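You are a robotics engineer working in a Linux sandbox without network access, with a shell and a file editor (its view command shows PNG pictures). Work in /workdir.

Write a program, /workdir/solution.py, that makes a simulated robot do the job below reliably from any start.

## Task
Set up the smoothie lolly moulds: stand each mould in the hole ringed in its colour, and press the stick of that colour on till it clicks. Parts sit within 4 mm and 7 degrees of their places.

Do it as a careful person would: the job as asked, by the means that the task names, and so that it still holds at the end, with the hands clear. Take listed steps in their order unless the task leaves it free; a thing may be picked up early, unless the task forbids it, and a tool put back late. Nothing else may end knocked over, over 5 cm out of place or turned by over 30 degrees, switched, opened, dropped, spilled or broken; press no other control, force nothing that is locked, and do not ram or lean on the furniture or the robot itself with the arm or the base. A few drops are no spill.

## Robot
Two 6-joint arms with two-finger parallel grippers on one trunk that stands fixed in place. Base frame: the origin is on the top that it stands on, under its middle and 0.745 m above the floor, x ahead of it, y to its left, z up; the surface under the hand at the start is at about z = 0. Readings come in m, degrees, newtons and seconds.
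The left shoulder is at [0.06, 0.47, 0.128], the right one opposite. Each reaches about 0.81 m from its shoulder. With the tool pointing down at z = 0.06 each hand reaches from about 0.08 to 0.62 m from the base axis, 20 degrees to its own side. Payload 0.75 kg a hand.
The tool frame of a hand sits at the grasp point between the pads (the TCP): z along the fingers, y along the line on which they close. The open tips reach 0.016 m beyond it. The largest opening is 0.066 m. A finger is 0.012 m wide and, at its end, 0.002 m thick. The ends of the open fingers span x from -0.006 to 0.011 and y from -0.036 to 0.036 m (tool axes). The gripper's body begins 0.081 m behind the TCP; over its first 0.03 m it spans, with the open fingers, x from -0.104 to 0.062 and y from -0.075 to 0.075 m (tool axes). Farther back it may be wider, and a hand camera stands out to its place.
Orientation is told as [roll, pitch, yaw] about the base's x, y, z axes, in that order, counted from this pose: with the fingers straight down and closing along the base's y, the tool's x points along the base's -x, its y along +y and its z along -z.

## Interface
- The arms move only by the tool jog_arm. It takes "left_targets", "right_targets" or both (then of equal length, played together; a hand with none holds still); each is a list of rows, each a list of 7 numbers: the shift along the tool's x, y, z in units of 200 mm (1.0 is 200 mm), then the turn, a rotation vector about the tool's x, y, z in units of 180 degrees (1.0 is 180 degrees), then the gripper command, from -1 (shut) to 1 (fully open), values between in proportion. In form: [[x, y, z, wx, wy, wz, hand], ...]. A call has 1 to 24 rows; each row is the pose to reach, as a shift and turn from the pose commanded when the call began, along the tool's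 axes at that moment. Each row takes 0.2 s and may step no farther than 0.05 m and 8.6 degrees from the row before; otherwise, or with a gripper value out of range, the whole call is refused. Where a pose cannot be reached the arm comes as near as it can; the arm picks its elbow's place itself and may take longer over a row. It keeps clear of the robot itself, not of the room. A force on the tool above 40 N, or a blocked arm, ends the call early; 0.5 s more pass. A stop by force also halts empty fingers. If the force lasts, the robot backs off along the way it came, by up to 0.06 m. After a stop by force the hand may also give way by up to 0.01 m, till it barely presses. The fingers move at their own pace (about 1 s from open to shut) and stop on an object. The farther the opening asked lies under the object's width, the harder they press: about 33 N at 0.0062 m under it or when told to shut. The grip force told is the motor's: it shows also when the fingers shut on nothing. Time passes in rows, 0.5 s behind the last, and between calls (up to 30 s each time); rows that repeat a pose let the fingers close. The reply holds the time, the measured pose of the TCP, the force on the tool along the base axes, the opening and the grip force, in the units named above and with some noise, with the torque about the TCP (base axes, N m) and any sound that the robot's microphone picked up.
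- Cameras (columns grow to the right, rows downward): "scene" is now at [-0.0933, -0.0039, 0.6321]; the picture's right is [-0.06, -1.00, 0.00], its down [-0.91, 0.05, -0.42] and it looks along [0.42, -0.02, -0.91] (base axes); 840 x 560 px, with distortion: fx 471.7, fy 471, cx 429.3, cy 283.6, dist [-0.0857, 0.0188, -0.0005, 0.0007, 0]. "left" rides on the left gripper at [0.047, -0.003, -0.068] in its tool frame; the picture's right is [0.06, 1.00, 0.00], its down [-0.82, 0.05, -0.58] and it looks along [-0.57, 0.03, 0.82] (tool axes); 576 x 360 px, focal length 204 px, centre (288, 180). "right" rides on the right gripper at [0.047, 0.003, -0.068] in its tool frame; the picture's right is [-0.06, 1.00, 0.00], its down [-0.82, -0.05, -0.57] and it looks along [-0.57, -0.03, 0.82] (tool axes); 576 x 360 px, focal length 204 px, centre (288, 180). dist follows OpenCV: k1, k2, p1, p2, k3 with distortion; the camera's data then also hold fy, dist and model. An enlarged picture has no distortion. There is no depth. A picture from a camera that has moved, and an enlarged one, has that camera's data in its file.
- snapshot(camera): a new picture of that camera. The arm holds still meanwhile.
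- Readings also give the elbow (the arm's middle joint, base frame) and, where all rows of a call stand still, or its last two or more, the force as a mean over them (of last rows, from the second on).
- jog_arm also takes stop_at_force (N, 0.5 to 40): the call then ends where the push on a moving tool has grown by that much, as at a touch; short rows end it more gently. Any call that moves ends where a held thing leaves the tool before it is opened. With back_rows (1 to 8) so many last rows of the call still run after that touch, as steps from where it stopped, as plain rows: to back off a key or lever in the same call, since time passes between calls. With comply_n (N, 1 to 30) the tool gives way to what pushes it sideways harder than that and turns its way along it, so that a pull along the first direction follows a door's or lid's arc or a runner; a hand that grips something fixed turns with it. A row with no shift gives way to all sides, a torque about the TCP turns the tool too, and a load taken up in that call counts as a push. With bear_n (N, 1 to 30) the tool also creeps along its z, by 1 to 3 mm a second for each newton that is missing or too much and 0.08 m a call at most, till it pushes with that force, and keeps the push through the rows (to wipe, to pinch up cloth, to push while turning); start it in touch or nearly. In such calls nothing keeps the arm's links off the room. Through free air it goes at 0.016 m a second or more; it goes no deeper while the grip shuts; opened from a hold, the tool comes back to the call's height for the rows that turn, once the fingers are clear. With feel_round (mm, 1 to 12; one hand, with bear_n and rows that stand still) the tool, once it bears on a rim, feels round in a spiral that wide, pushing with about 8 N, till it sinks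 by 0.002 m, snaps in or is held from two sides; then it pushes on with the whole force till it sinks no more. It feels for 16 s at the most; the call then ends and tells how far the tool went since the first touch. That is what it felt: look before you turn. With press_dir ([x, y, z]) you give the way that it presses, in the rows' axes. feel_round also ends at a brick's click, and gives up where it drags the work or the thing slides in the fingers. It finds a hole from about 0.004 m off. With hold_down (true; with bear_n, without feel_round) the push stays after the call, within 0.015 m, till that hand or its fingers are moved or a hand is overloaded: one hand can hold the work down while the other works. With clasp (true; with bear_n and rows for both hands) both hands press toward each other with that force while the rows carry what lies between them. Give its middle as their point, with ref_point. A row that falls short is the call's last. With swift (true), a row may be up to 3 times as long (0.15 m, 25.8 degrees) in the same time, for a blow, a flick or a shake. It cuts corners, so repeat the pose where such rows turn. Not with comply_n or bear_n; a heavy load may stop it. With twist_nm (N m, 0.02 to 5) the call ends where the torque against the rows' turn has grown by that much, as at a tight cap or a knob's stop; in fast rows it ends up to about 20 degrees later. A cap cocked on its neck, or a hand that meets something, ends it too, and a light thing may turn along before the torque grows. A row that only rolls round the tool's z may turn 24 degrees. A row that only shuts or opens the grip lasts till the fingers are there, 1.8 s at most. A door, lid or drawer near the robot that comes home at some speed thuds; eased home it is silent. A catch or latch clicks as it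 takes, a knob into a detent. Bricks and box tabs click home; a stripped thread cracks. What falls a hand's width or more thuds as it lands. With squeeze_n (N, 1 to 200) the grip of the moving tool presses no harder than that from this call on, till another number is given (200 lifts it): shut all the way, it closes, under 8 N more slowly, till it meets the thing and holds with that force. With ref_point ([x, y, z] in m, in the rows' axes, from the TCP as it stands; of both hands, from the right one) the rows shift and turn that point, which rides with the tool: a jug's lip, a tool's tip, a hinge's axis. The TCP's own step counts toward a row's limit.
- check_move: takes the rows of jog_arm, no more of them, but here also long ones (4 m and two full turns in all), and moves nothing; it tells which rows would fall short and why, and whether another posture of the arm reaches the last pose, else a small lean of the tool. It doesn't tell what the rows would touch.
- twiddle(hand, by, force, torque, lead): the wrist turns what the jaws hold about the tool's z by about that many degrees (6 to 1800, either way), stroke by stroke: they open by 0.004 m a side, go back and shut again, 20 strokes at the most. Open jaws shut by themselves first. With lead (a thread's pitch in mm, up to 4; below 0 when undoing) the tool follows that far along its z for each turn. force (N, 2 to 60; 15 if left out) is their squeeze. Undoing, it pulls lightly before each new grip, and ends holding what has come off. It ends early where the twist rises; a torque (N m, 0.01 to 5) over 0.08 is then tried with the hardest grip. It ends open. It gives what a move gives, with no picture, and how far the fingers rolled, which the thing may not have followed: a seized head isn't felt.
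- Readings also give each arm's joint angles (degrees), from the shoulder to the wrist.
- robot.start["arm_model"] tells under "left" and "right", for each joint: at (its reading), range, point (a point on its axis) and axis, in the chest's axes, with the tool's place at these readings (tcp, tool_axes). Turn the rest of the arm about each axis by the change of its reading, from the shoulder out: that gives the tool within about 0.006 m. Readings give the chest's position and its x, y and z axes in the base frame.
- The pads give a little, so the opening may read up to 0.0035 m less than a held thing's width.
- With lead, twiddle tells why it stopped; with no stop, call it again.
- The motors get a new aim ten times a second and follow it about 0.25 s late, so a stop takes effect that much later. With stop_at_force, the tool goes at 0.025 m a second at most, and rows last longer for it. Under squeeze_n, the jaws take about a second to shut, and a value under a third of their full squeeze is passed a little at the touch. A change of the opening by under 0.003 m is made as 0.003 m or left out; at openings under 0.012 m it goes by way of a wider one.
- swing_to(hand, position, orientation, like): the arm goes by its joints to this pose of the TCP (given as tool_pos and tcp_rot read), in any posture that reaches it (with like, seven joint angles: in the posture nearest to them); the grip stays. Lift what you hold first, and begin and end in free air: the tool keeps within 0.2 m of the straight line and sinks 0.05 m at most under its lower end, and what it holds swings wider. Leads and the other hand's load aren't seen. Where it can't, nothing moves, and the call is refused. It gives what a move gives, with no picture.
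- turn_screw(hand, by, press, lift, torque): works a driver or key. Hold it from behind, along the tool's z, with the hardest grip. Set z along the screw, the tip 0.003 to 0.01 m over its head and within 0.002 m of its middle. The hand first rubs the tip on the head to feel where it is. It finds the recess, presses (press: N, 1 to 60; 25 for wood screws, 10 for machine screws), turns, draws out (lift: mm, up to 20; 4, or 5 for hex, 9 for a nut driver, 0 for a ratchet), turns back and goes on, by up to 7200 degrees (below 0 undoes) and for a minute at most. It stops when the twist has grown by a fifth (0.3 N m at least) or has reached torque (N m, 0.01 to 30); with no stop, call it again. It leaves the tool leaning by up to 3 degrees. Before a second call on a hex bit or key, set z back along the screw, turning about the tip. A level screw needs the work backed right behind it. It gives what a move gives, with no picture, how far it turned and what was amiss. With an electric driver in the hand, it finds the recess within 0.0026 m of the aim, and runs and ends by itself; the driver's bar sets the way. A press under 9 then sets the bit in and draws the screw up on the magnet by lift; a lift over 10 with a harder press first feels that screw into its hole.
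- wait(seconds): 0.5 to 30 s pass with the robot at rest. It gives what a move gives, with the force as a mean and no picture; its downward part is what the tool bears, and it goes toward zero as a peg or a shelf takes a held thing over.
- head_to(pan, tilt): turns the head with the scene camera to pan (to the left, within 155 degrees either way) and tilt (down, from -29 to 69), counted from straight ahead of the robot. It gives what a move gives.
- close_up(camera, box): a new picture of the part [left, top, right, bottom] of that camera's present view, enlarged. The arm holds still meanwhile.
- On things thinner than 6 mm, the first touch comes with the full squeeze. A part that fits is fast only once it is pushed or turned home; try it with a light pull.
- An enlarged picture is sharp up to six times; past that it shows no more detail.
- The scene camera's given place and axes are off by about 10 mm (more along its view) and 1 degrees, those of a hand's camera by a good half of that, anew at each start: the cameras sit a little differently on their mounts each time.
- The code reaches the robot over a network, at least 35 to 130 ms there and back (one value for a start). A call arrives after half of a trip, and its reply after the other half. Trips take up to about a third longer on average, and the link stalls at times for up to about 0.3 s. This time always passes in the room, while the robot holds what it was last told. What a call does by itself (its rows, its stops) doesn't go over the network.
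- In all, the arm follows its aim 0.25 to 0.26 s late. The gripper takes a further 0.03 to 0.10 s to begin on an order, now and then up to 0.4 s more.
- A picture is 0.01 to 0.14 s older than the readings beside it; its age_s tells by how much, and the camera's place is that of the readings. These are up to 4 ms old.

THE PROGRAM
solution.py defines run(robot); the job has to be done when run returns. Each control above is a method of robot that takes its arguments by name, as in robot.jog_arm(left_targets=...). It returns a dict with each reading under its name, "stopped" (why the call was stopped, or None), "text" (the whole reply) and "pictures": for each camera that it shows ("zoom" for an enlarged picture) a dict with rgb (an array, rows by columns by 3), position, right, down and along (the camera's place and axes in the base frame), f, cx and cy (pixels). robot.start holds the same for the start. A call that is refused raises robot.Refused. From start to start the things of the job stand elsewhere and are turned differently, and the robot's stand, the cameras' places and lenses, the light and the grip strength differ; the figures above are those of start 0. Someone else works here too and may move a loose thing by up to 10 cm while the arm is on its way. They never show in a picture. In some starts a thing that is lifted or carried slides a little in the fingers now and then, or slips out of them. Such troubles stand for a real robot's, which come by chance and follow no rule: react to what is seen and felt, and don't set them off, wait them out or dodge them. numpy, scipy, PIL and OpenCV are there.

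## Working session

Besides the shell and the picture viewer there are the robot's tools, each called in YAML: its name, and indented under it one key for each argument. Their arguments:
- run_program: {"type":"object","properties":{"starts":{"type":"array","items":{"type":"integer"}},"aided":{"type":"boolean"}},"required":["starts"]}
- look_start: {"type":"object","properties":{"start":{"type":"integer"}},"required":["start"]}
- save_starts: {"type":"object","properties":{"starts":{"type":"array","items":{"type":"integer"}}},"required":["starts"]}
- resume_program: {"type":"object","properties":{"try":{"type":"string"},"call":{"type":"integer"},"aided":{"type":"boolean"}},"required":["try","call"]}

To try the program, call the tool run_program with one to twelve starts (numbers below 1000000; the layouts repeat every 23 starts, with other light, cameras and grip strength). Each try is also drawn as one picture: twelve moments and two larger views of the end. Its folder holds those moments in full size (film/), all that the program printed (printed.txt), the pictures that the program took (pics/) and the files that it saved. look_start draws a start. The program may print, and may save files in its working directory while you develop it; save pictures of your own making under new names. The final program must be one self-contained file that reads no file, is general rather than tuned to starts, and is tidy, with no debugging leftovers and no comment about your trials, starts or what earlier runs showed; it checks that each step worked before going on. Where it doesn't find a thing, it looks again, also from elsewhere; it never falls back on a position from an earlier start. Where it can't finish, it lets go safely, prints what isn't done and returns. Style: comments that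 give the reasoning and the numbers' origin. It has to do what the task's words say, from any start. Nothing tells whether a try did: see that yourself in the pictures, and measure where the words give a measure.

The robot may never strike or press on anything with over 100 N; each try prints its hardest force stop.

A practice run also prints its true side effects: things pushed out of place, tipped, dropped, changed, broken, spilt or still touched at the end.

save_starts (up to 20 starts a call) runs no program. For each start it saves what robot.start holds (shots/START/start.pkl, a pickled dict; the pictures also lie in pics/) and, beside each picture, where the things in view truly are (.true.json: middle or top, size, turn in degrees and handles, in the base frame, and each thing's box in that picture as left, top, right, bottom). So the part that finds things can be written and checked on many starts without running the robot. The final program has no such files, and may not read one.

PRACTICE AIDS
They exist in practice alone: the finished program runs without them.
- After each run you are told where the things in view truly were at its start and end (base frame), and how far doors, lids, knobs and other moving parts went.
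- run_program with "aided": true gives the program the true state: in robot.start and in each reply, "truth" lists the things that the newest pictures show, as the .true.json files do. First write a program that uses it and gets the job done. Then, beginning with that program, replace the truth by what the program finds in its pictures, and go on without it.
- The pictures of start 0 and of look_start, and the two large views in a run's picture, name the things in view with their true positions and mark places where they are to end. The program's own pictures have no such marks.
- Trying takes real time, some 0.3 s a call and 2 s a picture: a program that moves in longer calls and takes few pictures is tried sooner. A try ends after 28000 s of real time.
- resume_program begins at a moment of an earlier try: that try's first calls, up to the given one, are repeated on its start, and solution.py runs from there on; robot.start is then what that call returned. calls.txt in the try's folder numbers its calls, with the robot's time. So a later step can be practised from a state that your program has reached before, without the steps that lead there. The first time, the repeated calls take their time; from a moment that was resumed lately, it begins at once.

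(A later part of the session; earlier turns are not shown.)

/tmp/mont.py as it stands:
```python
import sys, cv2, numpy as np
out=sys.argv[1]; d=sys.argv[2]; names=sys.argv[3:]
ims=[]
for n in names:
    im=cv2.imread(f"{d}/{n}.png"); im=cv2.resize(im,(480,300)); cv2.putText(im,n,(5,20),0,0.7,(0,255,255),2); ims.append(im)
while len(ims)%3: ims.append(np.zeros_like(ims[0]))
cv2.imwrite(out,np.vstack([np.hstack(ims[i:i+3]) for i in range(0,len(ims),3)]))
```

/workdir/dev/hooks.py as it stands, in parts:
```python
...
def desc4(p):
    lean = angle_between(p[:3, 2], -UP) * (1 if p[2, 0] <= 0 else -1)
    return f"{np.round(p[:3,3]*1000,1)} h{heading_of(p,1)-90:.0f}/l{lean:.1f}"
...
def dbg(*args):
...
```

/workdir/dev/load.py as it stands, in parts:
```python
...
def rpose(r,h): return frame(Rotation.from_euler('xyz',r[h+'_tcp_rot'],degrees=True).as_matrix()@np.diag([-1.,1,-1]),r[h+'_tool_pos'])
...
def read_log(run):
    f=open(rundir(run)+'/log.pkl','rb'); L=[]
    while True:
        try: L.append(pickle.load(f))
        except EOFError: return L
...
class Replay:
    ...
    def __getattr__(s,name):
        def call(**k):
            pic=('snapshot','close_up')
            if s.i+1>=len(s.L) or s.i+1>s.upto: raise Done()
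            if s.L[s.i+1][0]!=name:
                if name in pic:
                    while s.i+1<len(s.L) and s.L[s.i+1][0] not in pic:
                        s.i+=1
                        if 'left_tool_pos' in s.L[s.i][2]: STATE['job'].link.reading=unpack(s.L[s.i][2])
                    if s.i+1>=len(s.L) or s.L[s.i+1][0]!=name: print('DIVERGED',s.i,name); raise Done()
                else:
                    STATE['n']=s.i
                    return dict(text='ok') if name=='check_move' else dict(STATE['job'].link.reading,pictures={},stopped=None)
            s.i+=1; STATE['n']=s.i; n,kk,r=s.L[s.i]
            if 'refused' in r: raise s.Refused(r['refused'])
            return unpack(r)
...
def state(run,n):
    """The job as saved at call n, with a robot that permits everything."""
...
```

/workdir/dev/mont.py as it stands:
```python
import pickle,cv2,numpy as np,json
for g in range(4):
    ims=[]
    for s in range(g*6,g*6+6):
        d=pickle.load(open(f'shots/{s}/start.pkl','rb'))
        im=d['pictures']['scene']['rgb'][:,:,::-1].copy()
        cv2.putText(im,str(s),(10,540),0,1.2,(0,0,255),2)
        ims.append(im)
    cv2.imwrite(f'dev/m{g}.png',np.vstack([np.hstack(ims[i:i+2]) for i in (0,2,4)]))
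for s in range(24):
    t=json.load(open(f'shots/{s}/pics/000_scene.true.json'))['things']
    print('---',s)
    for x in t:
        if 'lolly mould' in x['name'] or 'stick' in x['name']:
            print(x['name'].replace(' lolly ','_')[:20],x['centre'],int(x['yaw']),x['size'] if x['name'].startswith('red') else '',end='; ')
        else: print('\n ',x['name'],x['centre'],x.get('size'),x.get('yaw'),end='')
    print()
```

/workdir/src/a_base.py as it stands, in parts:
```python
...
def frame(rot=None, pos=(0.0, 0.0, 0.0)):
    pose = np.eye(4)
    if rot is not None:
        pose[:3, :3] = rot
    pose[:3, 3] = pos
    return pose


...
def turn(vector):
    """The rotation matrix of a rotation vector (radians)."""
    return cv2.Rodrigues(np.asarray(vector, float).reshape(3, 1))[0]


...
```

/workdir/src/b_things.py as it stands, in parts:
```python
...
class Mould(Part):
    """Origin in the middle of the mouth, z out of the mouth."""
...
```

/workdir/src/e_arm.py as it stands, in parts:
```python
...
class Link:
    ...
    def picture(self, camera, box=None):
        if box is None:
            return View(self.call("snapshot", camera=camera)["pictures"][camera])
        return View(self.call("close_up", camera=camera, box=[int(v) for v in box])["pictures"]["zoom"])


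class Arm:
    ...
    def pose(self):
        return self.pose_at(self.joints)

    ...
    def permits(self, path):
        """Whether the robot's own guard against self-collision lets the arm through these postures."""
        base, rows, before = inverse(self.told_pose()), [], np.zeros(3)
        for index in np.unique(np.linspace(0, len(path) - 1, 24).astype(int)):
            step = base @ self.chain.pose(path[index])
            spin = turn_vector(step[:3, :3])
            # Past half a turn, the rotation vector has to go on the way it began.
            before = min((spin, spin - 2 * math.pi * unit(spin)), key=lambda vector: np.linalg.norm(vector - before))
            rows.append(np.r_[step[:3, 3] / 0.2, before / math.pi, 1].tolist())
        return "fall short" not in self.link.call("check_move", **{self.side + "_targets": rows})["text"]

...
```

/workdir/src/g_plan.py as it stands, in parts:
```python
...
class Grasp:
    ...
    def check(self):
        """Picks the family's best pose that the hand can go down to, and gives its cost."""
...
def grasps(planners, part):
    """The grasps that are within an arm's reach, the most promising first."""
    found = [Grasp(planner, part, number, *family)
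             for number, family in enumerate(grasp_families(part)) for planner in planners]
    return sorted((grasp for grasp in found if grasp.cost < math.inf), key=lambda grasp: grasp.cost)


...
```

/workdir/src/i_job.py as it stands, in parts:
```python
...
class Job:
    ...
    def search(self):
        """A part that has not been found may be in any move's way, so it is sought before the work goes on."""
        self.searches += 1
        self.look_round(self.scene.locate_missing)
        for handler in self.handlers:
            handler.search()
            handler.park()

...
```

```bash
cd /workdir; python3 /tmp/mont.py /tmp/m.png runs/032_start5011/pics 019_zoom 021_zoom 150_left 199_left 201_left 209_scene 273_left 275_left 279_left 297_left 346_left 352_scene; python3 /tmp/mont.py /tmp/m2.png runs/032_start5007/pics 221_left 223_left 228_left 231_left 240_scene 276_left 278_left 283_left 287_left; sed -n 118,300p runs/032_start5011/calls.txt | tr '\n' ';' | sed 's/ s / /g; s/jog_arm/J/g; s/check_move/c/g; s/close_up/z/g'
```

```text
118 185.8 J;119 186.8 J;120 188.2 J;121 189.1 J;122 190.5 J;123 192.4 J;124 192.5 snapshot;125 192.7 c;126 192.8 c;127 192.8 c;128 193.0 c;129 193.1 c;130 193.1 c;131 193.2 c;132 193.3 c;133 193.3 c;134 193.4 c;135 193.5 c;136 193.5 c;137 193.6 c;138 193.7 c;139 193.7 c;140 193.8 c;141 193.8 c;142 193.9 c;143 193.9 c;144 194.0 c;145 194.0 c;146 194.1 c;147 194.2 c;148 194.2 c;149 194.3 c;150 194.3 c;151 194.4 c;152 194.4 c;153 194.5 c;154 194.6 c;155 194.6 c;156 194.7 c;157 194.7 c;158 194.8 c;159 194.9 c;160 194.9 c;161 195.0 c;162 195.0 c;163 195.1 c;164 195.2 c;165 195.2 c;166 195.3 c;167 195.3 c;168 195.6 c;169 200.9 J;170 205.7 J;171 205.8 snapshot;172 207.4 J;173 207.4 snapshot;174 208.5 J;175 209.7 J;176 212.2 J;177 212.3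 c;178 217.5 J;179 222.1 J;180 222.1 snapshot;181 222.2 z;182 222.5 z;183 222.6 z;184 222.7 z;185 222.8 z;186 223.0 z;187 223.1 z;188 223.3 z;189 223.4 z;190 223.5 z;191 223.6 z;192 223.7 z;193 223.8 z;194 224.0 c;195 224.1 c;196 224.1 c;197 224.2 c;198 224.2 c;199 224.3 c;200 224.4 c;201 224.4 c;202 224.5 c;203 224.6 c;204 224.7 c;205 224.7 c;206 224.8 c;207 224.8 c;208 224.9 c;209 225.0 c;210 225.1 c;211 225.1 c;212 225.2 c;213 225.2 c;214 225.3 c;215 225.3 c;216 225.4 c;217 225.4 c;218 225.5 c;219 225.6 c;220 225.6 c;221 225.7 c;222 225.7 c;223 225.8 c;224 225.8 c;225 225.9 c;226 226.0 c;227 226.0 c;228 226.1 c;229 226.1 c;230 226.2 c;231 226.2 c;232 226.3 c;233 226.4 c;234 226.4 c;235 226.5 c;236 226.5 c;237 226.6 c;238 226.7 c;239 226.7 c;240 226.9 c;241 232.1 J;242 236.4 J;243 236.5 snapshot;244 238.3 J;245 238.3 snapshot;246 240.0 J;247 242.1 J;248 244.5 J;249 244.5 snapshot;250 244.8 c;251 249.9 J;252 250.9 J;253 250.9 snapshot;254 252.0 J;255 253.8 J;256 253.8 snapshot;257 254.9 J;258 255.8 J;259 257.2 J;260 258.1 J;261 259.1 J;262 260.1 J;263 261.4 J;264 263.6 J;265 263.6 snapshot;266 263.9 c;267 263.9 c;268 264.0 c;269 264.1 c;270 264.1 c;271 264.2 c;272 264.2 c;273 264.3 c;274 264.4 c;275 264.4 c;276 264.5 c;277 264.5 c;278 264.6 c;279 264.6 c;280 264.7 c;281 264.8 c;282 264.8 c;283 264.9 c;284 264.9 c;285 265.0 c;286 265.1 c;287 265.1 c;288 265.1 c;289 265.2 c;290 265.3 c;291 265.3 c;292 265.4 c;293 265.5 c;294 265.5 c;295 265.6 c;296 265.6 c;297 265.7 c;298 265.7 c;299 265.8 c;300 265.9 c;
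```

View /tmp/m.png

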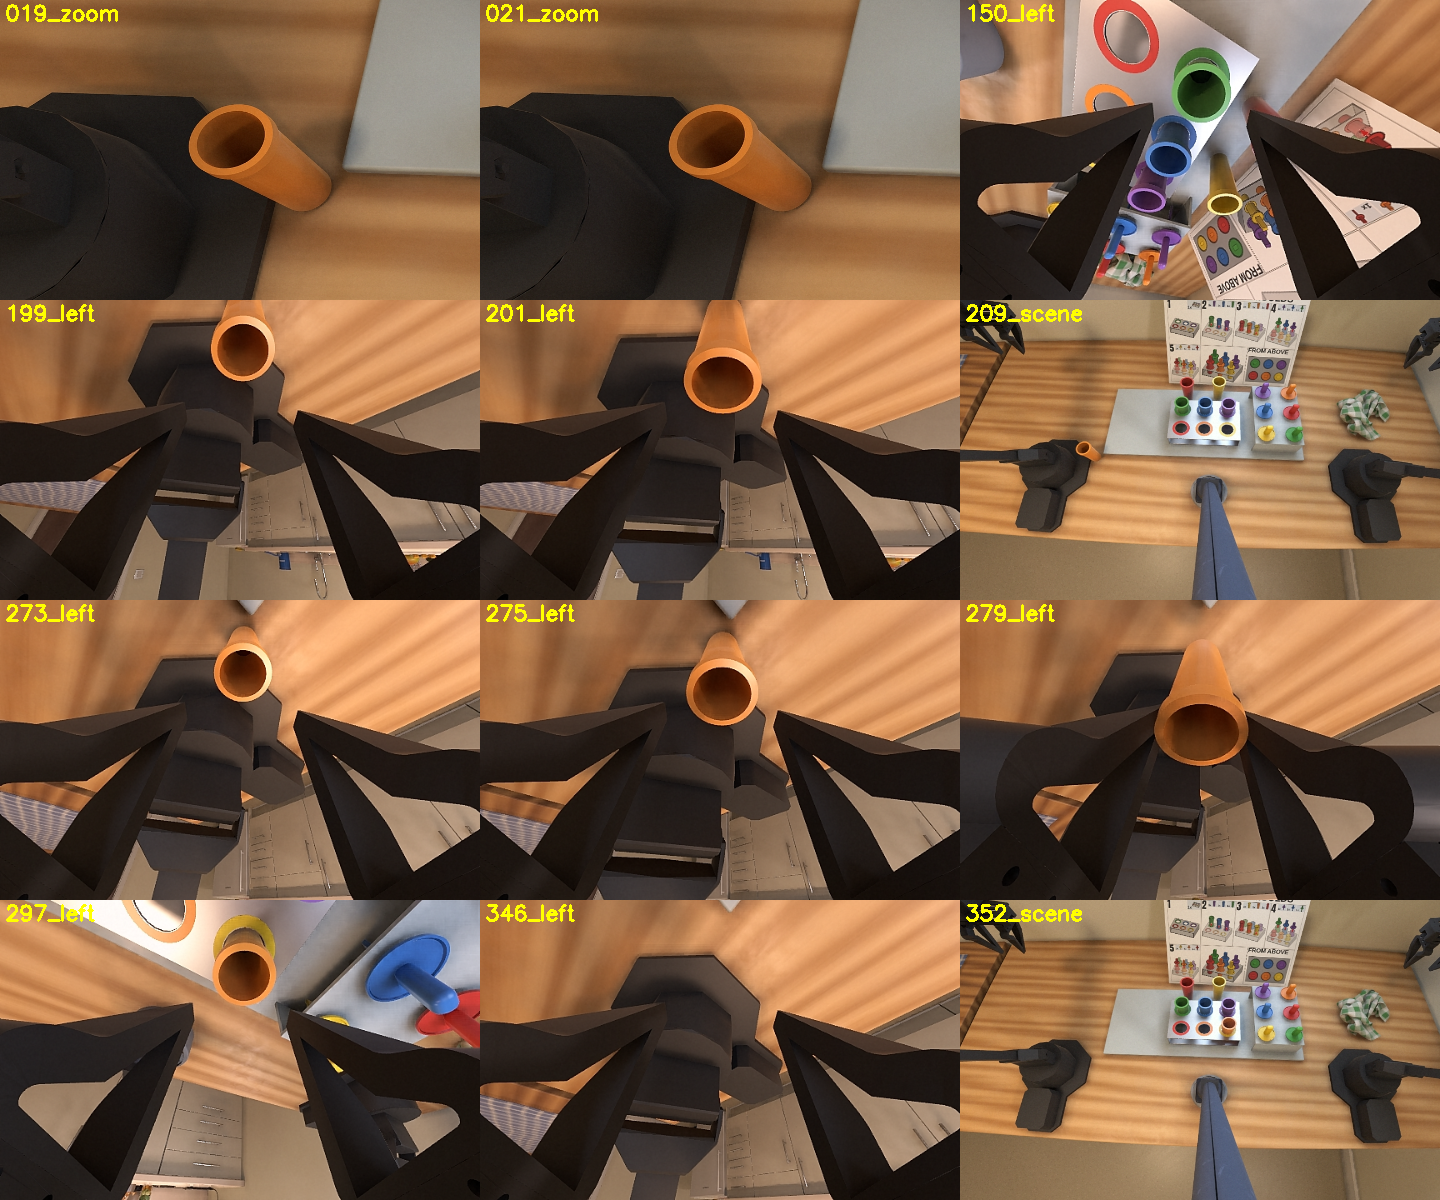

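View /tmp/m2.png

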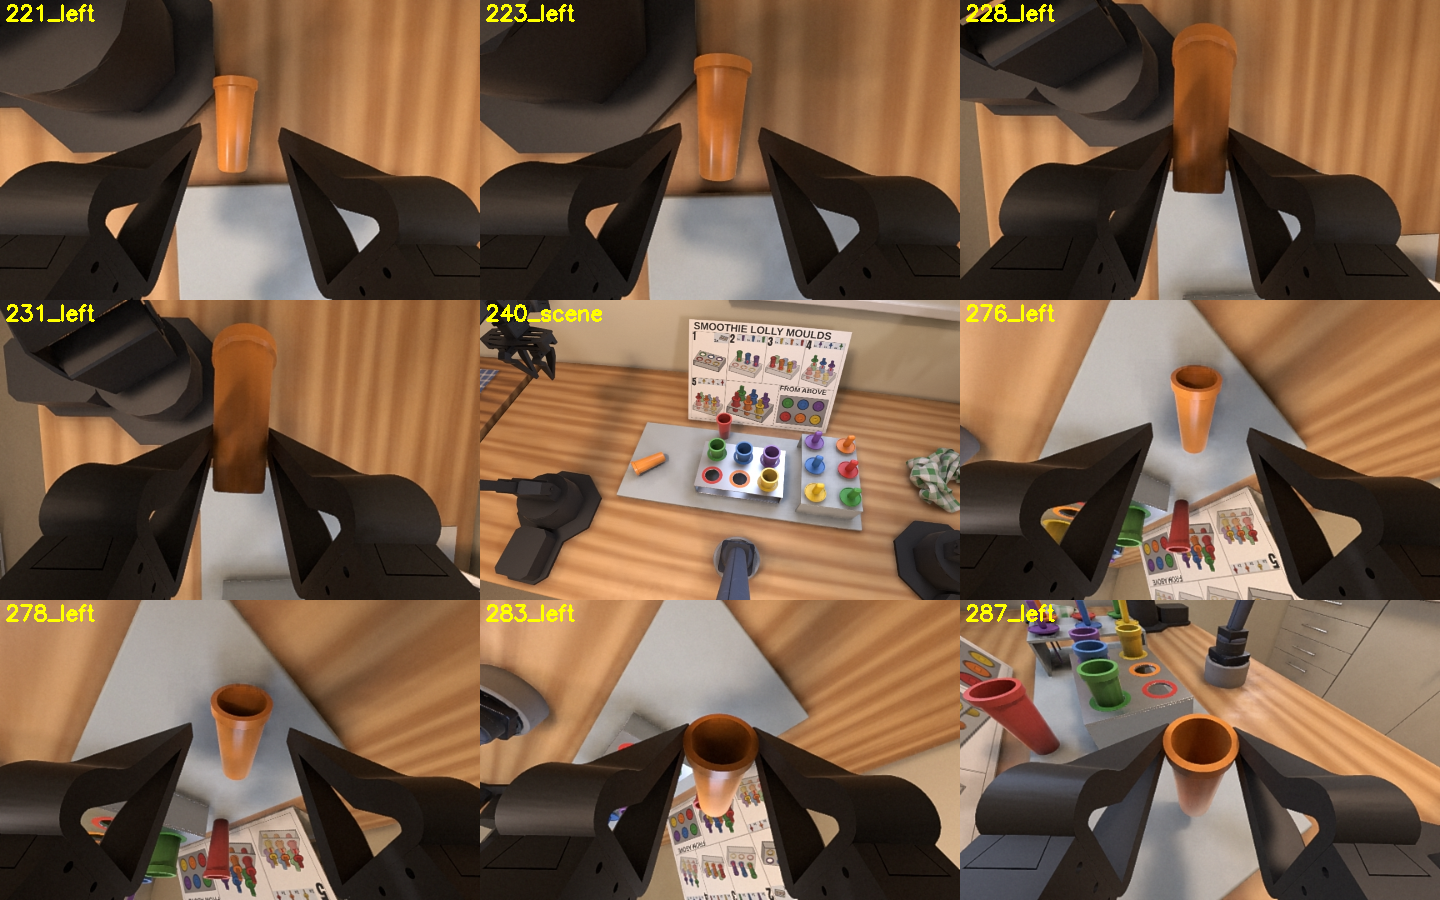

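```bash
cd /workdir; sed -n 60,280p src/e_arm.py
```

```text
        self.lens = View(start["pictures"][side])
        self.told_mount = inverse(self.told_pose()) @ self.lens.told
        self.mount = self.told_mount
        self.set_errors(np.zeros(18))
        self.lag = np.zeros(6)  # how far each joint's aim lies beyond the joint
        self.aim_opening = self.opening
        self.calibrated = False
        self.held = self.hold = self.held_width = None  # the part in the fingers, its pose in the tool's frame

    def set_errors(self, errors):
        """Six joint zeros, then how the arm's foot and how its hand sit off their told places."""
        self.errors, self.zeros = errors, errors[:6]
        self.foot = frame(None, self.shoulder) @ small_motion(errors[6:12]) @ frame(None, -self.shoulder)
        self.tip = small_motion(errors[12:])

    def told_pose(self):
        reading = self.link.reading
        rot = Rotation.from_euler("xyz", reading[self.side + "_tcp_rot"], degrees=True).as_matrix()
        return frame(rot @ POINTING_DOWN, reading[self.side + "_tool_pos"])

    @property
    def joints(self):
        """The joint readings, refined by the tool's pose, which is told more finely."""
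        told = np.array(self.link.reading[self.side + "_joint angles"])[self.chain.used]
        fine = self.chain.solve(self.told_pose())
        return fine if fine is not None and np.abs(fine - told).max() < 1.0 else told

    @property
    def opening(self):
        return self.link.reading[self.side + "_width"]

    @property
    def pose(self):
        return self.pose_at(self.joints)

    def pose_at(self, joints):
        return self.foot @ self.chain.pose(joints + self.zeros) @ self.tip

    def solve(self, pose):
        """Joints for a pose, well inside their ranges, elbow and wrist not stretched; or None."""
        joints = self.chain.solve(inverse(self.foot) @ pose @ inverse(self.tip))
        if joints is None:
            return None
        joints = joints - self.zeros
        return joints if (joints > self.limits[:, 0]).all() and (joints < self.limits[:, 1]).all() else None

    def permits(self, path):
        """Whether the robot's own guard against self-collision lets the arm through these postures."""
        base, rows, before = inverse(self.told_pose()), [], np.zeros(3)
        for index in np.unique(np.linspace(0, len(path) - 1, 24).astype(int)):
            step = base @ self.chain.pose(path[index])
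            spin = turn_vector(step[:3, :3])
            # Past half a turn, the rotation vector has to go on the way it began.
            before = min((spin, spin - 2 * math.pi * unit(spin)), key=lambda vector: np.linalg.norm(vector - before))
            rows.append(np.r_[step[:3, 3] / 0.2, before / math.pi, 1].tolist())
        return "fall short" not in self.link.call("check_move", **{self.side + "_targets": rows})["text"]

    def seen_from(self, view, pose):
        """Puts a picture's camera where it is with the hand at that pose, and masks the fingers."""
        view.pose, view.blinds, view.gap = pose @ self.mount, [], (pose, self.opening / 2)
        for body in Fingers(self.opening).bodies:
            pixels = view.project(apply(pose, body))
            view.blinds.append(pixels[hull_of(pixels)])
        return view

    def look(self, box=None):
        """A picture from the hand; the thing that it holds is put where the hand is."""
        view = self.seen_from(self.link.picture(self.side, box), self.pose)
        if self.held:
            self.held.pose = self.pose @ self.hold
        return view

    def find_mount(self, views):
        """The fingers' outline in the hand's pictures shows where the camera sits on the hand.

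        It may be off by 8 mm along its view and by half that across; the search goes four times as far.
        """
        for view in views:
            view.pose, view.blinds = self.told_mount, []
        fingers, fits = Fingers(self.opening), []
        for view in views[:3]:
            tries = [slide_onto(view, fingers, frame(None, self.told_mount[:3, 2] * depth), (), 0.016)
                     for depth in np.linspace(-0.032, 0.032, 17)]
            for start, _ in sorted(tries, key=lambda attempt: -attempt[1])[:3]:
                fits.append(fit(views, fingers, np.eye(4), (0.5, 0.5, 0.008, 0.008), start=start, reach=0.005))
        best = max(fits, key=lambda found: found.quality)
        if best.good(0.7):
            self.mount = inverse(best.pose) @ self.told_mount
        return best.good(0.7)

    def slack(self, joints):
        """How far each joint's aim must lead before friction lets go, in degrees.

        Four fifths of the dead band that shows when a joint is moved slowly to and fro, so that
        corrections never overshoot. The shoulder's friction grows with the arm's reach.
        """
        wrist = self.chain.forward(joints)[1][4] - self.shoulder
        return np.array([0.10, 0.1 + 1.3 * math.hypot(wrist[0], wrist[1]), 0.28, 0.08, 0.13, 0.08])

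    def jog(self, poses, base, **options):
        """One call: told poses as rows that count from the pose now commanded."""
        grip = float(np.clip(2 * self.aim_opening / FULL_OPENING - 1, -1, 1))
        steps = [inverse(base) @ pose for pose in poses]
        rows = [np.r_[step[:3, 3] / 0.2, turn_vector(step[:3, :3]) / math.pi, grip].tolist() for step in steps]
        return self.link.call("jog_arm", **{self.side + "_targets": rows}, **options)

    def follow(self, path, tolerance=0.035):
        """Goes through a list of joint postures, leading each moving joint by its friction.

        A tool that ends farther than the tolerance from its aim has met something.
        """
        for first in range(0, len(path), 22):
            start, lead = self.joints, self.lag
            before, aims = start, []
            for joints in path[first:first + 22]:
                change = joints - before
                lead = np.where(np.abs(change) > 0.02, np.sign(change) * self.slack(joints), lead)
                aims.append(joints + lead)
                before = joints
            poses = [self.chain.pose(aim) for aim in aims]
            reply = self.jog(poses + poses[-1:], self.chain.pose(start + self.lag))
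            now = self.joints
            slack = self.slack(now)
            pulled = (now - start) * np.sign(lead) > 0.15
            self.lag = np.where(pulled, lead, np.clip(aims[-1] - now, -slack, slack))
            if reply["stopped"]:
                self.lag = np.zeros(6)
                raise Setback(f"the {self.side} arm was stopped: {reply['stopped']}")
            if np.linalg.norm(self.chain.pose(now)[:3, 3] - self.chain.pose(before)[:3, 3]) > tolerance:
                self.lag = aims[-1] - now
                raise Setback(f"the {self.side} arm fell short of its aim")

    def line(self, start, joints, end, step):
        """Joint postures along a straight line between two poses, or None."""
        shift, spin = end[:3, 3] - start[:3, 3], turn_vector(end[:3, :3] @ start[:3, :3].T)
        count = int(max(np.linalg.norm(shift) / step, math.degrees(np.linalg.norm(spin)) / 5)) + 1
        path = []
        for share in np.arange(1, count + 1) / count:
            after = self.solve(frame(turn(spin * share) @ start[:3, :3], start[:3, 3] + shift * share))
            if after is None or np.abs(after - joints).max() > 30:
                return None
            path.append(after)
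            joints = after
        return path

    def glide(self, pose, step, tolerance=0.035):
        path = self.line(self.pose, self.joints, pose, step)
        if path is None:
            raise Setback(f"the {self.side} arm cannot reach that way")
        self.follow(path, tolerance)

    def settle(self, pose, point=(0, 0, 0), level=0.0006, height=0.0015, rounds=5):
        """Creeps up on a pose till the given point of the tool is that near its place."""
        for _ in range(rounds):
            joints, now = self.joints, self.pose
            miss = apply(pose, point) - apply(now, point)
            spin = turn_vector(pose[:3, :3] @ now[:3, :3].T)
            if math.hypot(miss[0], miss[1]) < level and abs(miss[2]) < height and np.linalg.norm(spin) < 0.02:
                break
            _, points, axes = self.chain.forward(joints)
            weights = 1 / np.r_[level, level, height, 0.015, 0.015, 0.015]
            jacobian = np.r_[np.cross(axes, apply(now, point) - points).T, axes.T] * math.radians(1) * weights[:, None]
            wanted = np.r_[miss, spin] * weights
            # A joint that has to turn back through its friction lands less surely, so it is
            # left out of a small correction if the others can make up for it.
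            step = np.linalg.solve(jacobian.T @ jacobian + 0.05 * np.eye(6), jacobian.T @ wanted)
            cost = 0.3 + 8 * np.abs(np.sign(step) * self.slack(joints) - self.lag) ** 2 / (0.05 + step ** 2)
            if np.linalg.norm(miss) < 0.005:
                step = np.linalg.solve(jacobian.T @ jacobian + np.diag(cost), jacobian.T @ wanted)
            step[np.abs(step) < 0.03] = 0
            count = int(max(np.linalg.norm(miss) / 0.015, np.abs(step).max() / 3)) + 1
            self.follow([joints + step * (i + 1) / count for i in range(count)])

    def grip(self, opening, rows=3, **options):
        self.aim_opening = opening
        return self.jog([np.eye(4)] * rows, np.eye(4), **options)

    def has_lost(self):
        """Whether the fingers have closed so far that they hold nothing. Of a thin rim only a picture can tell."""
        return self.opening < 0.4 * self.held_width - 0.002

    def bear(self, force, rows=8, over=None, **options):
        """Pushes straight down with that force, steering back over a pose if one is given. The push stays."""
        now = self.pose
        step = np.eye(4) if over is None else inverse(now) @ shifted(over, UP * (now[2, 3] - over[2, 3]))
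        shares = np.minimum(np.arange(1, rows + 1) / 4, 1)
        poses = [frame(turn(turn_vector(step[:3, :3]) * share), step[:3, 3] * share) for share in shares]
        down = self.told_pose()[:3, :3].T @ -UP
        self.jog(poses, np.eye(4), bear_n=force, press_dir=down.tolist(), **options)

    def ease_off(self):
        """Takes a push back to the least there is, which leaves each joint leading by its friction."""
        self.bear(1, 12)
        lower = self.chain.solve(shifted(self.told_pose(), -0.002 * UP))
        self.lag = np.zeros(6) if lower is None else np.clip((lower - self.joints) / 0.1, -1, 1) * self.slack(lower)

    def calibrate(self, sightings):
        """Fits the errors to (joints, true camera pose, information about it, its centre) sightings.

        Priors: joint zeros 3 degrees (the readings are off by 2 to 6), the foot as
        much as the scene camera that fixed the world's frame, the hand very little.
        """
        spread = np.r_[[3.0] * 6, [0.7] * 3, [8.0] * 3, [0.4] * 3, [1.0] * 3]

        def misses(errors):
            self.set_errors(errors)
            parts = [errors / spread]
            for joints, camera, weight, centre in sightings:
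                off = self.pose_at(joints) @ self.mount @ inverse(camera)
                parts.append(weight @ np.r_[turn_vector(off[:3, :3]), apply(off, centre) - centre])
            return np.concatenate(parts)

        result = least_squares(misses, self.errors, loss="soft_l1", f_scale=2.0, x_scale=spread)
        return np.abs(misses(result.x)[18:]).reshape(-1, 6).max(axis=1)
```

```bash
cd /workdir; ls -d runs/*3006 runs/*_start16 runs/*_start39 runs/*_start2017 2>/dev/null; for d in runs/*3006; do echo == $d; ls $d | tr '\n' ' '; grep -n -B9 -A8 "cannot be set down" $d/dbg.txt | cut -c1-220 | head -70; done
```

```text
runs/028_start2017
runs/029_start3006
runs/030_start3006
== runs/029_start3006
calls.txt cases.pkl dbg.txt film film.png log.pkl pics printed.txt solution.py state207.pkl state233.pkl state258.pkl state283.pkl state444.pkl state547.pkl state573.pkl state594.pkl state60.pkl state624.pkl state652.pkl state677.pkl state701.pkl state719.pkl state748.pkl state780.pkl state805.pkl state814.pkl state85.pkl 92-[276 p68] goal stand q1.00 n97 d[ 0.2 -0.5  0.1] tilt0.0
93-[280 p68] set down [-0.5  0.1 -1.1]
94-[283 p69] spot yellow-mould q0.93 n124 d[-0.1  0.4 -0.2] tilt0.0 TRUE-err[-0.1 -0.6 -0.2] t0
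95-[407 p69] carry orange-mould left 7.237 [190.  368.1  25.4] h-93/l-21.2 [385.6 454.9  21.6] h-270/l95.0
96-[410 p70] spot orange-mould q0.99 n130 d[-1.   1.1  0.9] tilt85.9 TRUE-err[-1.5  0.5  1.3] t85
97-[412 p71] spot orange-mould q0.97 n173 d[0.  0.1 0.2] tilt85.0 TRUE-err[-1.4  0.7  0.9] t85
98-[413 p71] at grasp [ 0.3 -0.1 -0.6]
99-[414 p71] gripped 0.0312 20.9
100-[416 p72] hold orange-mould q0.55 n99 d[ -7.2 -10.5 -40.6] tilt118.4 TRUE-err[-1.9 -4.8 -7.4] t135 [34.9  4.1 55.7] h-190/l-135.0
101:[416 p72] SETBACK the orange mould cannot be set down there as it sits in the fingers
102-[419 p73] hold orange-mould q0.42 n59 d[ -5.3 -14.3 -16.6] tilt134.4 TRUE-err[  1.1 -12.1  -6.7] t153 [16.   3.7 68.2] h-193/l-153.2
103-[419 p73] SETBACK there is no place to put the orange mould down
104-[425 p73] MOVED orange lolly mould jog_arm [0.193, 0.274, 0.069] 153 68 -> [0.189, 0.296, 0.057] 175 67
105-[426 p73] MOVED orange lolly mould jog_arm [0.189, 0.296, 0.057] 175 67 -> [0.186, 0.294, 0.055] 180 67
106-[429 p75] stand q0.99 n422 [ 0. -0. -0.]
107-[430 p76] confirm purple-mould q1.00 n229 d[-1.2  0.1  0.2] tilt0.3 TRUE-err[0.4 0.1 0.2] t0
108-[431 p77] confirm blue-mould q0.99 n227 d[-0.8 -0.3  0. ] tilt0.4 TRUE-err[ 0.4  0.1 -0.1] t0
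109-[432 p78] confirm green-mould q0.98 n225 d[-0.7 -0.4  0.3] tilt0.5 TRUE-err[-0.4  0.4  0.4] t0
== runs/030_start3006
calls.txt cases.pkl dbg.txt film film.png log.pkl pics printed.txt solution.py state116.pkl state147.pkl state170.pkl state196.pkl state255.pkl state320.pkl state342.pkl state377.pkl state406.pkl state432.pkl state455.pkl state473.pkl state503.pkl state531.pkl state552.pkl state561.pkl state61.pkl state86.pkl 92-[189 p69] goal stand q1.00 n97 d[ 0.2 -0.4  0.1] tilt0.0
93-[193 p69] set down [ 0.1 -0.5 -0.2]
94-[196 p70] spot yellow-mould q0.93 n125 d[-0.7  0.3 -0.2] tilt0.4 TRUE-err[ 0.4 -1.  -0.2] t0
95-[222 p70] carry orange-mould left 4.547 [187.7 366.4  24.1] h-95/l-30.0 [325.3 382.2  21.6] h-135/l95.0
96-[225 p71] spot orange-mould q0.99 n121 d[-0.2  1.3  0.9] tilt86.1 TRUE-err[-0.8  0.8  1.4] t85
97-[227 p72] spot orange-mould q0.94 n158 d[-0.1  0.2  0.4] tilt85.6 TRUE-err[-0.7  1.   1.4] t85
98-[228 p72] at grasp [ 0.8  0.2 -0.4]
99-[229 p72] gripped 0.0304 20.8
100-[231 p73] hold orange-mould q0.92 n146 d[  0.7  -6.  -32. ] tilt124.9 TRUE-err[-0.6  0.3  0.9] t124 [29.8  1.1 57.8] h-180/l-155.4
101:[231 p73] SETBACK the orange mould cannot be set down there as it sits in the fingers
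102-[234 p74] hold orange-mould q0.93 n149 d[-0.  -0.  -0.1] tilt125.1 TRUE-err[-0.9  0.1  1.6] t124 [29.7  1.  57.8] h-180/l-155.7
103-[234 p74] SETBACK there is no place to put the orange mould down
104-[239 p74] MOVED orange lolly mould jog_arm [0.196, 0.278, 0.059] 124 26 -> [0.196, 0.272, 0.03] 85 -9
105-[243 p76] stand q1.00 n427 [ 0. -0. -0.]
106-[244 p77] confirm purple-mould q1.00 n230 d[-0.7 -0.1  0.2] tilt0.4 TRUE-err[-0.2  0.3  0. ] t0
107-[245 p78] confirm blue-mould q1.00 n228 d[-1.2 -0.4 -0.2] tilt0.2 TRUE-err[-0.4 -0.   0.4] t0
108-[246 p79] confirm green-mould q0.94 n215 d[-0.9 -0.2  0.1] tilt0.6 TRUE-err[-0.   0.1  0.5] t0
109-[247 p80] confirm yellow-mould q0.99 n223 d[-0.   0.5  0.4] tilt0.4 TRUE-err[ 0.5 -0.3  0.3] t0
```

```bash
cd /workdir; grep -h -A6 "carry orange-mould" runs/028_start2017/dbg.txt | cut -c1-200 | head -30; cd dev; cat > q.py <<'E'
from load import *
for run,n in (('30_3006',196),('29_3006',283)):
  for along,w in ((-0.035,.035),(-0.04,.0345),(-0.043,.034),(-0.046,.034),(-0.05,.033),(-0.055,.032)):
    j=state(run,n); p=j.scene.moulds['orange']; Mould.grips=((along,w,0),)
    G=sorted((g for g in grasps(j.handlers,p) if g.check()<math.inf),key=lambda g:g.cost)
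    print(run,along,[(round(g.cost,1),desc4(g.pose)) for g in G[:4]])
  print(p.pose[:3,3],j.scene.feet)
E
python3 q.py; python3 - <<'E'
import glob,re
# swings seen after taking lying moulds, by width
for f in sorted(glob.glob('/workdir/runs/0[12]*/dbg.txt')+glob.glob('/workdir/runs/03*/dbg.txt')):
    L=open(f).read().split('\n')
    for i,l in enumerate(L):
        m=re.search(r'gripped (0\.0[23]\d*) (\S+)',l)
        if m and float(m[1])<0.0365 and i>2 and 'mould' in L[i-2] and 't8' in L[i-2]:
            c=[x for x in L[max(0,i-6):i] if 'carry' in x]
            h=[x for x in L[i+1:i+3] if ' hold ' in x]
            print(f.split('/')[3],m[1],m[2],re.search(r'h\S+/l\S+',c[-1])[0] if c else '', re.sub(r'.*(q\S+).*(tilt\S+)(.*?)(\[[^\]]*\] h\S+)$',r'\1 \2 \4',h[0]) if h else '')
E
```

```text
[216 p68] carry orange-mould left 4.66 [177.7 369.4  24.2] h-94/l-30.0 [328.  257.9  33.6] h0/l95.0
[219 p69] spot orange-mould q1.00 n121 d[-0.3  0.8 -0.3] tilt86.0
[221 p70] spot orange-mould q0.98 n159 d[0.1 0.1 0.1] tilt85.9
[222 p70] at grasp [-1.  -0.2  0.2]
[223 p70] gripped 0.03 33.3
[225 p71] hold orange-mould q0.95 n135 d[  0.2   0.1 -11.1] tilt98.3 [45.2  0.4 42.1] h-180/l-128.5
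[228 p72] hold orange-mould q0.90 n131 d[-0.1  0.2 -0.8] tilt85.0 [44.5  0.2 42.6] h-180/l-128.6
--
[234 p73] carry orange-mould left 0.8017 [327.7 260.8  33.8] h-0/l-45.0 [191.9  17.6 104. ] h0/l-180.0
[237 p74] spot orange-mould q0.97 n107 d[-0.7  0.1 -1.4] tilt86.1
[239 p75] spot orange-mould q0.95 n132 d[-0.3  0.2 -0.1] tilt85.9
[243 p75] at grasp [1.1 0.1 1.2]
[244 p75] gripped 0.037 18.1
[246 p76] hold orange-mould q0.97 n114 d[0.8 0.1 2. ] tilt87.0 [-1.   0.  -2.6] h-1/l-42.6
[249 p77] hold orange-mould q0.87 n103 d[-0.1 -0.7 -0.7] tilt0.9 [-1.1 -0.1 -1.6] h-1/l-41.5
30_3006 -0.035 [(np.float64(1.9), '[189.3 386.3  25.5] h-95/l-30.0'), (np.float64(4.2), '[189.7 390.8  28.1] h85/l30.0'), (np.float64(7.5), '[192.  390.3  27.7] h-94/l-15.0'), (np.float64(7.8), '[191.6 388.1  26.7] h-94/l-21.2')]
30_3006 -0.04 [(np.float64(1.0), '[188.9 381.3  25.2] h-95/l-30.0'), (np.float64(3.1), '[189.1 383.2  26.7] h-95/l-15.0'), (np.float64(3.5), '[189.3 385.8  27.8] h85/l30.0'), (np.float64(7.6), '[191.6 385.3  27.4] h-94/l-15.0')]
30_3006 -0.043 [(np.float64(0.6), '[188.7 378.4  25. ] h-95/l-30.0'), (np.float64(2.0), '[188.8 380.3  26.5] h-95/l-15.0'), (np.float64(3.1), '[189.  382.8  27.6] h85/l30.0'), (np.float64(5.5), '[189.2 385.3  27.8] h85/l15.0')]
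30_3006 -0.046 [(np.float64(0.6), '[188.4 375.4  24.7] h-95/l-30.0'), (np.float64(1.2), '[188.6 377.3  26.3] h-95/l-15.0'), (np.float64(3.0), '[188.8 379.9  27.3] h85/l30.0'), (np.float64(4.0), '[189.  382.3  27.6] h85/l15.0')]
30_3006 -0.05 [(np.float64(0.5), '[188.1 371.4  24.5] h-95/l-30.0'), (np.float64(1.0), '[188.3 373.3  26. ] h-95/l-15.0'), (np.float64(2.8), '[188.7 378.3  27.3] h85/l15.0'), (np.float64(3.1), '[188.5 375.9  27.1] h85/l30.0')]
30_3006 -0.055 [(np.float64(0.5), '[187.7 366.4  24.1] h-95/l-30.0'), (np.float64(1.0), '[187.9 368.3  25.7] h-95/l-15.0'), (np.float64(2.5), '[188.3 373.3  27. ] h85/l15.0'), (np.float64(3.2), '[188.1 370.9  26.7] h85/l30.0')]
[0.2 0.4 0. ] [array([0.1, 0.5, 0. ]), array([ 0.1, -0.5,  0. ])]
29_3006 -0.035 [(np.float64(1.9), '[189.3 386.3  25.5] h-95/l-30.0'), (np.float64(4.2), '[189.6 390.7  28.1] h85/l30.0'), (np.float64(7.4), '[192.  390.2  27.7] h-93/l-15.0'), (np.float64(7.7), '[191.6 388.   26.8] h-93/l-21.2')]
29_3006 -0.04 [(np.float64(1.0), '[188.9 381.3  25.2] h-95/l-30.0'), (np.float64(3.0), '[189.  383.2  26.7] h-95/l-15.0'), (np.float64(3.5), '[189.2 385.8  27.8] h85/l30.0'), (np.float64(7.6), '[191.6 385.3  27.4] h-93/l-15.0')]
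29_3006 -0.043 [(np.float64(0.6), '[188.7 378.3  25. ] h-95/l-30.0'), (np.float64(1.9), '[188.8 380.2  26.5] h-95/l-15.0'), (np.float64(3.1), '[189.  382.8  27.6] h85/l30.0'), (np.float64(5.4), '[189.2 385.2  27.9] h85/l15.0')]
29_3006 -0.046 [(np.float64(0.5), '[188.4 375.3  24.8] h-95/l-30.0'), (np.float64(1.2), '[188.6 377.2  26.3] h-95/l-15.0'), (np.float64(3.1), '[188.8 379.8  27.4] h85/l30.0'), (np.float64(4.0), '[189.  382.2  27.6] h85/l15.0')]
29_3006 -0.05 [(np.float64(0.5), '[188.1 371.3  24.5] h-95/l-30.0'), (np.float64(1.0), '[188.3 373.2  26. ] h-95/l-15.0'), (np.float64(2.8), '[188.7 378.3  27.4] h85/l15.0'), (np.float64(3.1), '[188.5 375.8  27.1] h85/l30.0')]
29_3006 -0.055 [(np.float64(0.5), '[187.7 366.4  24.1] h-95/l-30.0'), (np.float64(1.0), '[187.9 368.3  25.7] h-95/l-15.0'), (np.float64(2.4), '[188.3 373.3  27. ] h85/l15.0'), (np.float64(3.2), '[188.1 370.9  26.7] h85/l30.0')]
[0.2 0.4 0. ] [array([0.1, 0.5, 0. ]), array([ 0.1, -0.5,  0. ])]
015_start62 0.0326 18.2 h2/l-30.0 q0.97 tilt84.8 [33.7 -0.1 23.7] h-180/l-115.2
015_start62 0.0301 18.4 h-94/l-30.0 q0.70 tilt104.0 [45.3  0.8 49.2] h-179/l-133.8
017_start76 0.0308 18 h-96/l-30.0 q0.94 tilt85.6 [52.8  0.6 32.1] h-179/l-115.2
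017_start84 0.0324 18.5 h-90/l-15.0 q0.96 tilt84.9 [37.6 -0.1 16.2] h-180/l-100.1
017_start85 0.0327 19.6 h2/l-30.0 q0.93 tilt84.7 [33.6 -0.5 24.7] h-181/l-115.0
017_start85 0.0306 17.3 h-93/l-30.0 q0.52 tilt117.9 [27.1  1.8 56.8] h-180/l-148.2
017_start91 0.0326 18.8 h-173/l30.0 q0.76 tilt87.3 [-29.8   0.4  24.2] h-1/l-116.9
018_start108 0.032 33.7 h2/l-30.0 q0.96 tilt85.4 [32.9 -0.4 25. ] h-181/l-115.6
018_start108 0.0297 32.7 h-94/l-30.0 q0.95 tilt96.3 [48.6  0.2 41.2] h-179/l-126.0
018_start110 0.0296 32.7 h-189/l-15.0 q0.77 tilt85.5 [54.1 -0.4 21.6] h-180/l-100.4
018_start110 0.032 32.9 h-89/l-30.0 q0.89 tilt85.6 [32.9 -0.2 25.2] h-180/l-115.6
018_start114 0.0318 31.1 h-173/l30.0 q0.91 tilt88.9 [-28.3   0.6  26.4] h-1/l-118.4
018_start114 0.0298 30.5 h41/l-30.0 q0.91 tilt85.2 [51.5  0.  32.3] h-180/l-115.2
018_start94 0.0317 28.4 h32/l15.0 q0.60 tilt89.5 [-31.4  -1.3  18.4] h3/l-105.1
025_start1097 0.0319 33.1 h3/l-30.0 q0.99 tilt85.8 [33.6 -0.2 25.2] h-181/l-115.6
025_start1097 0.0297 32.9 h-93/l-30.0 q0.93 tilt86.0 [50.7  0.1 33.8] h-180/l-116.4
027_start2000 0.0319 33.4 h-172/l30.0 q0.86 tilt87.6 [-28.    0.5  25.1] h-0/l-117.5
027_start2008 0.0322 32.9 h-96/l-30.0 q0.92 tilt85.0 [34.   0.1 24.3] h-180/l-115.4
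028_start2016 0.032 26.9 h-91/l0.0 q0.99 tilt85.8 [37.   0.1  7.5] h-180/l-85.6
028_start2017 0.0319 32.7 h2/l-30.0 q0.93 tilt85.5 [33.8  0.  24.5] h-180/l-115.6
028_start2017 0.03 33.3 h-94/l-30.0 q0.95 tilt98.3 [45.2  0.4 42.1] h-180/l-128.5
028_start2019 0.0296 33.3 h-188/l-15.0 q0.81 tilt86.2 [53.8  0.7 23.7] h-179/l-101.9
028_start2019 0.0296 32.9 h-89/l-30.0 q0.84 tilt86.8 [49.8 -0.3 37.2] h-181/l-117.4
028_start2023 0.0321 32.2 h-172/l30.0 q0.92 tilt87.8 [-27.7   1.   27.4] h-2/l-117.3
029_start2994 0.0324 32.8 h-89/l28.7 q0.98 tilt85.7 [32.3 -0.2 -8.1] h-172/l-60.5
029_start3006 0.0334 21 h2/l-33.3 q0.99 tilt85.7 [33.2 -0.5 24.2] h-187/l-115.3
029_start3006 0.0312 20.9 h-93/l-21.2 q0.55 tilt118.4 [34.9  4.1 55.7] h-190/l-135.0
029_start3008 0.031 23.9 h-9/l21.2 q0.93 tilt87.0 [-52.2  -0.6  20.2] h4/l-100.8
029_start3008 0.031 23.7 h-87/l-15.0 q0.88 tilt85.2 [57.5 -0.1  7.7] h-179/l-85.2
029_start3012 0.0328 27 h-171/l33.4 q0.97 tilt86.8 [-24.5   1.   19.7] h-8/l-116.5
030_start3006 0.0325 20.4 h1/l-30.0 q0.92 tilt84.8 [34.5 -0.1 24.6] h-181/l-115.1
030_start3006 0.0304 20.8 h-95/l-30.0 q0.92 tilt124.9 [29.8  1.1 57.8] h-180/l-155.4
030_start3008 0.0307 24.1 h-8/l21.2 q0.90 tilt86.5 [-53.3  -1.   19.2] h4/l-100.6
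030_start3008 0.0301 23.7 h-268/l30.0 q0.94 tilt87.1 [-46.9  -0.1  34.1] h-0/l-115.6
030_start3012 0.032 26.9 h-172/l30.0 q0.89 tilt88.2 [-30.    0.5  25.4] h-1/l-117.3
```

```bash
cd /workdir/dev; cat > q.py <<'E'
from load import *
for run,a,b in (('30_3006',196,222),('28_2017',190,217)):
  L=read_log(run); cur=None
  for i in range(a-3,b+1):
    n,k,r=L[i]
    if 'left_tool_pos' in r: cur=rpose(r,'left')
    if n=='check_move':
        row=np.array(k['left_targets'][-2]); p=cur@frame(turn(row[3:6]*math.pi),row[:3]*.2)
        print(i,desc4(p),re.sub(r'\s+',' ',r['text'])[:230])
E
python3 q.py
```

```text
197 [177.  387.9  21.8] h-91/l-28.5 left hand would fall short: row 18, 19, 20, 21, 22, 23 (row 18: the arm would meet the robot's body; short by 0.004 m and 3.0 degrees; no clear posture reaches the last pose from here)
198 [179.3 387.7  21.6] h-91/l-32.0 left hand would fall short: row 20, 21, 22, 23 (row 20: the arm would meet the robot's body; short by 0.023 m and 0.0 degrees; no clear posture reaches the last pose from here)
199 [174.5 388.4  21.2] h-92/l-31.8 left hand would fall short: row 18, 19, 20, 21, 22, 23 (row 18: the arm would meet the robot's body; short by 0.01 m and 6.0 degrees; no clear posture reaches the last pose from here)
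200 [181.  389.5  23.8] h-90/l-20.0 left hand would fall short: row 20, 21, 22, 23 (row 20: the arm would meet the robot's body; short by 0.021 m and 0.0 degrees; no clear posture reaches the last pose from here)
201 [182.6 392.3  25.5] h-90/l14.4 left hand would fall short: row 20, 21, 22, 23 (row 20: the arm would meet the robot's body; short by 0.021 m and 0.0 degrees; no clear posture reaches the last pose from here)
202 [183.7 395.1  26.1] h-90/l19.0 left hand would fall short: row 20, 21, 22, 23 (row 20: the arm would meet the robot's body; short by 0.021 m and 0.0 degrees; no clear posture reaches the last pose from here)
203 [183.3 399.   25.3] h-270/l-14.7 left hand would fall short: row 20, 21, 22, 23 (row 20: the arm would meet the robot's body; short by 0.02 m and 0.0 degrees; no clear posture reaches the last pose from here)
204 [182.1 396.   25.4] h90/l20.2 left hand would fall short: row 20, 21, 22, 23 (row 20: the arm would meet the robot's body; short by 0.019 m and 0.0 degrees; no clear posture reaches the last pose from here)
205 [177.8 393.6  25. ] h89/l28.5 left hand would fall short: row 18, 19, 20, 21, 22, 23 (row 18: the arm would meet the robot's body; short by 0.004 m and 2.0 degrees; no clear posture reaches the last pose from here)
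206 [180.8 393.5  24.6] h90/l32.2 left hand would fall short: row 20, 21, 22, 23 (row 20: the arm would meet the robot's body; short by 0.023 m and 0.0 degrees; no clear posture reaches the last pose from here)
207 [175.5 367.9  20.6] h-91/l-28.4 every row is in reach
208 [176.6 369.5  23.1] h-91/l-13.5 left hand would fall short: row 21, 22, 23 (row 21: the arm would meet the robot's body; short by 0.01 m and 0.0 degrees; no clear posture reaches the last pose from here; it does with the tool turned by [11.0, 10.0, 3.0] degrees 
209 [179.4 369.5  22.7] h-90/l-20.0 left hand would fall short: row 23 (row 23: the arm would meet the robot's body; short by 0.004 m and 0.0 degrees; no clear posture reaches the last pose from here; it does with the tool turned by [1.0, 15.0, 4.0] degrees about th
210 [173.3 370.   22.5] h-92/l-19.8 left hand would fall short: row 20, 21, 22, 23 (row 20: the arm would meet the robot's body; short by 0.014 m and 0.0 degrees; no clear posture reaches the last pose from here; it does with the tool turned by [20.0, 20.0, 10.0] de
211 [181.1 372.1  24.3] h-90/l14.5 left hand would fall short: row 22, 23 (row 22: the arm would meet the robot's body; short by 0.021 m and 0.0 degrees; no clear posture reaches the last pose from here; it does with the tool turned by [10.0, 11.0, -3.0] degrees ab
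212 [182.3 374.9  25. ] h-90/l19.1 left hand would fall short: row 21, 22, 23 (row 21: the arm would meet the robot's body; short by 0.014 m and 0.0 degrees; no clear posture reaches the last pose from here; it does with the tool turned by [-2.0, 29.0, -6.0] degree
213 [182.6 381.5  23.4] h-270/l-19.3 left hand would fall short: row 21, 22, 23 (row 21: the arm would meet the robot's body; short by 0.02 m and 0.0 degrees; no clear posture reaches the last pose from here; it does with the tool turned by [-2.0, 29.0, -6.0] degrees
214 [181.8 378.8  24.2] h-270/l-14.8 left hand would fall short: row 21, 22, 23 (row 21: the arm would meet the robot's body; short by 0.01 m and 0.0 degrees; no clear posture reaches the last pose from here; it does with the tool turned by [0.0, 30.0, 0.0] degrees a
215 [177.4 375.9  24.7] h89/l13.6 left hand would fall short: row 21, 22, 23 (row 21: the arm would meet the robot's body; short by 0.023 m and 0.0 degrees; no clear posture reaches the last pose from here; it does with the tool turned by [0.0, 29.0, 7.0] degrees 
216 [180.6 375.9  24.2] h90/l20.3 left hand would fall short: row 23 (row 23: the arm would meet the robot's body; short by 0.008 m and 0.0 degrees; no clear posture reaches the last pose from here; it does with the tool turned by [1.0, 15.0, 4.0] degrees about th
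217 [176.3 373.7  23.9] h89/l28.5 left hand would fall short: row 23 (row 23: the arm would meet the robot's body; short by 0.006 m and 0.0 degrees; no clear posture reaches the last pose from here; it does with the tool turned by [0.0, 13.0, 7.0] degrees about th
218 [179.4 373.5  23.5] h90/l32.2 every row is in reach
219 [196.9 237.8  35.2] h-266/l-32.0 every row is in reach
220 [179.  231.   34.8] h-222/l-31.4 every row is in reach
221 [303.4 395.3  21.2] h-221/l-31.5 left hand would fall short: row 23 (row 23: the arm would meet the robot's body; short by 0.003 m and 0.0 degrees; no clear posture reaches the last pose from here; it does with the tool turned by [-14.0, -2.0, -5.0] degrees about
208 [175.7 368.5  22.1] h-91/l-28.5 every row is in reach
209 [176.8 370.1  24.5] h-91/l-13.5 left hand would fall short: row 21, 22, 23 (row 21: the arm would meet the robot's body; short by 0.006 m and 0.0 degrees; no clear posture reaches the last pose from here; it does with the tool turned by [11.0, 10.0, 3.0] degrees
210 [177.4 376.   26. ] h89/l13.7 left hand would fall short: row 21, 22, 23 (row 21: the arm would meet the robot's body; short by 0.018 m and 0.0 degrees; no clear posture reaches the last pose from here; it does with the tool turned by [0.0, 29.0, 7.0] degrees 
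211 [176.3 373.8  25.1] h89/l28.7 left hand would fall short: row 23 (row 23: the arm would meet the robot's body; short by 0.005 m and 0.0 degrees; no clear posture reaches the last pose from here; it does with the tool turned by [0.0, 13.0, 7.0] degrees about th
212 [227.6 278.4  35.6] h-267/l-31.7 every row is in reach
213 [179.6 231.3  36. ] h-223/l-31.3 every row is in reach
214 [197.5 284.   39.9] h-43/l35.6 every row is in reach
215 [242.2 271.7  36.3] h-223/l-31.8 left hand would fall short: row 22, 23 (row 22: the arm would meet the robot's body; short by 0.011 m and 0.0 degrees; no clear posture reaches the last pose from here; it does with the tool turned by [0.0, 14.0, -6.0] degrees abo
217 [184.7 368.5  99.5] h-86/l-26.9 every row is in reach
```

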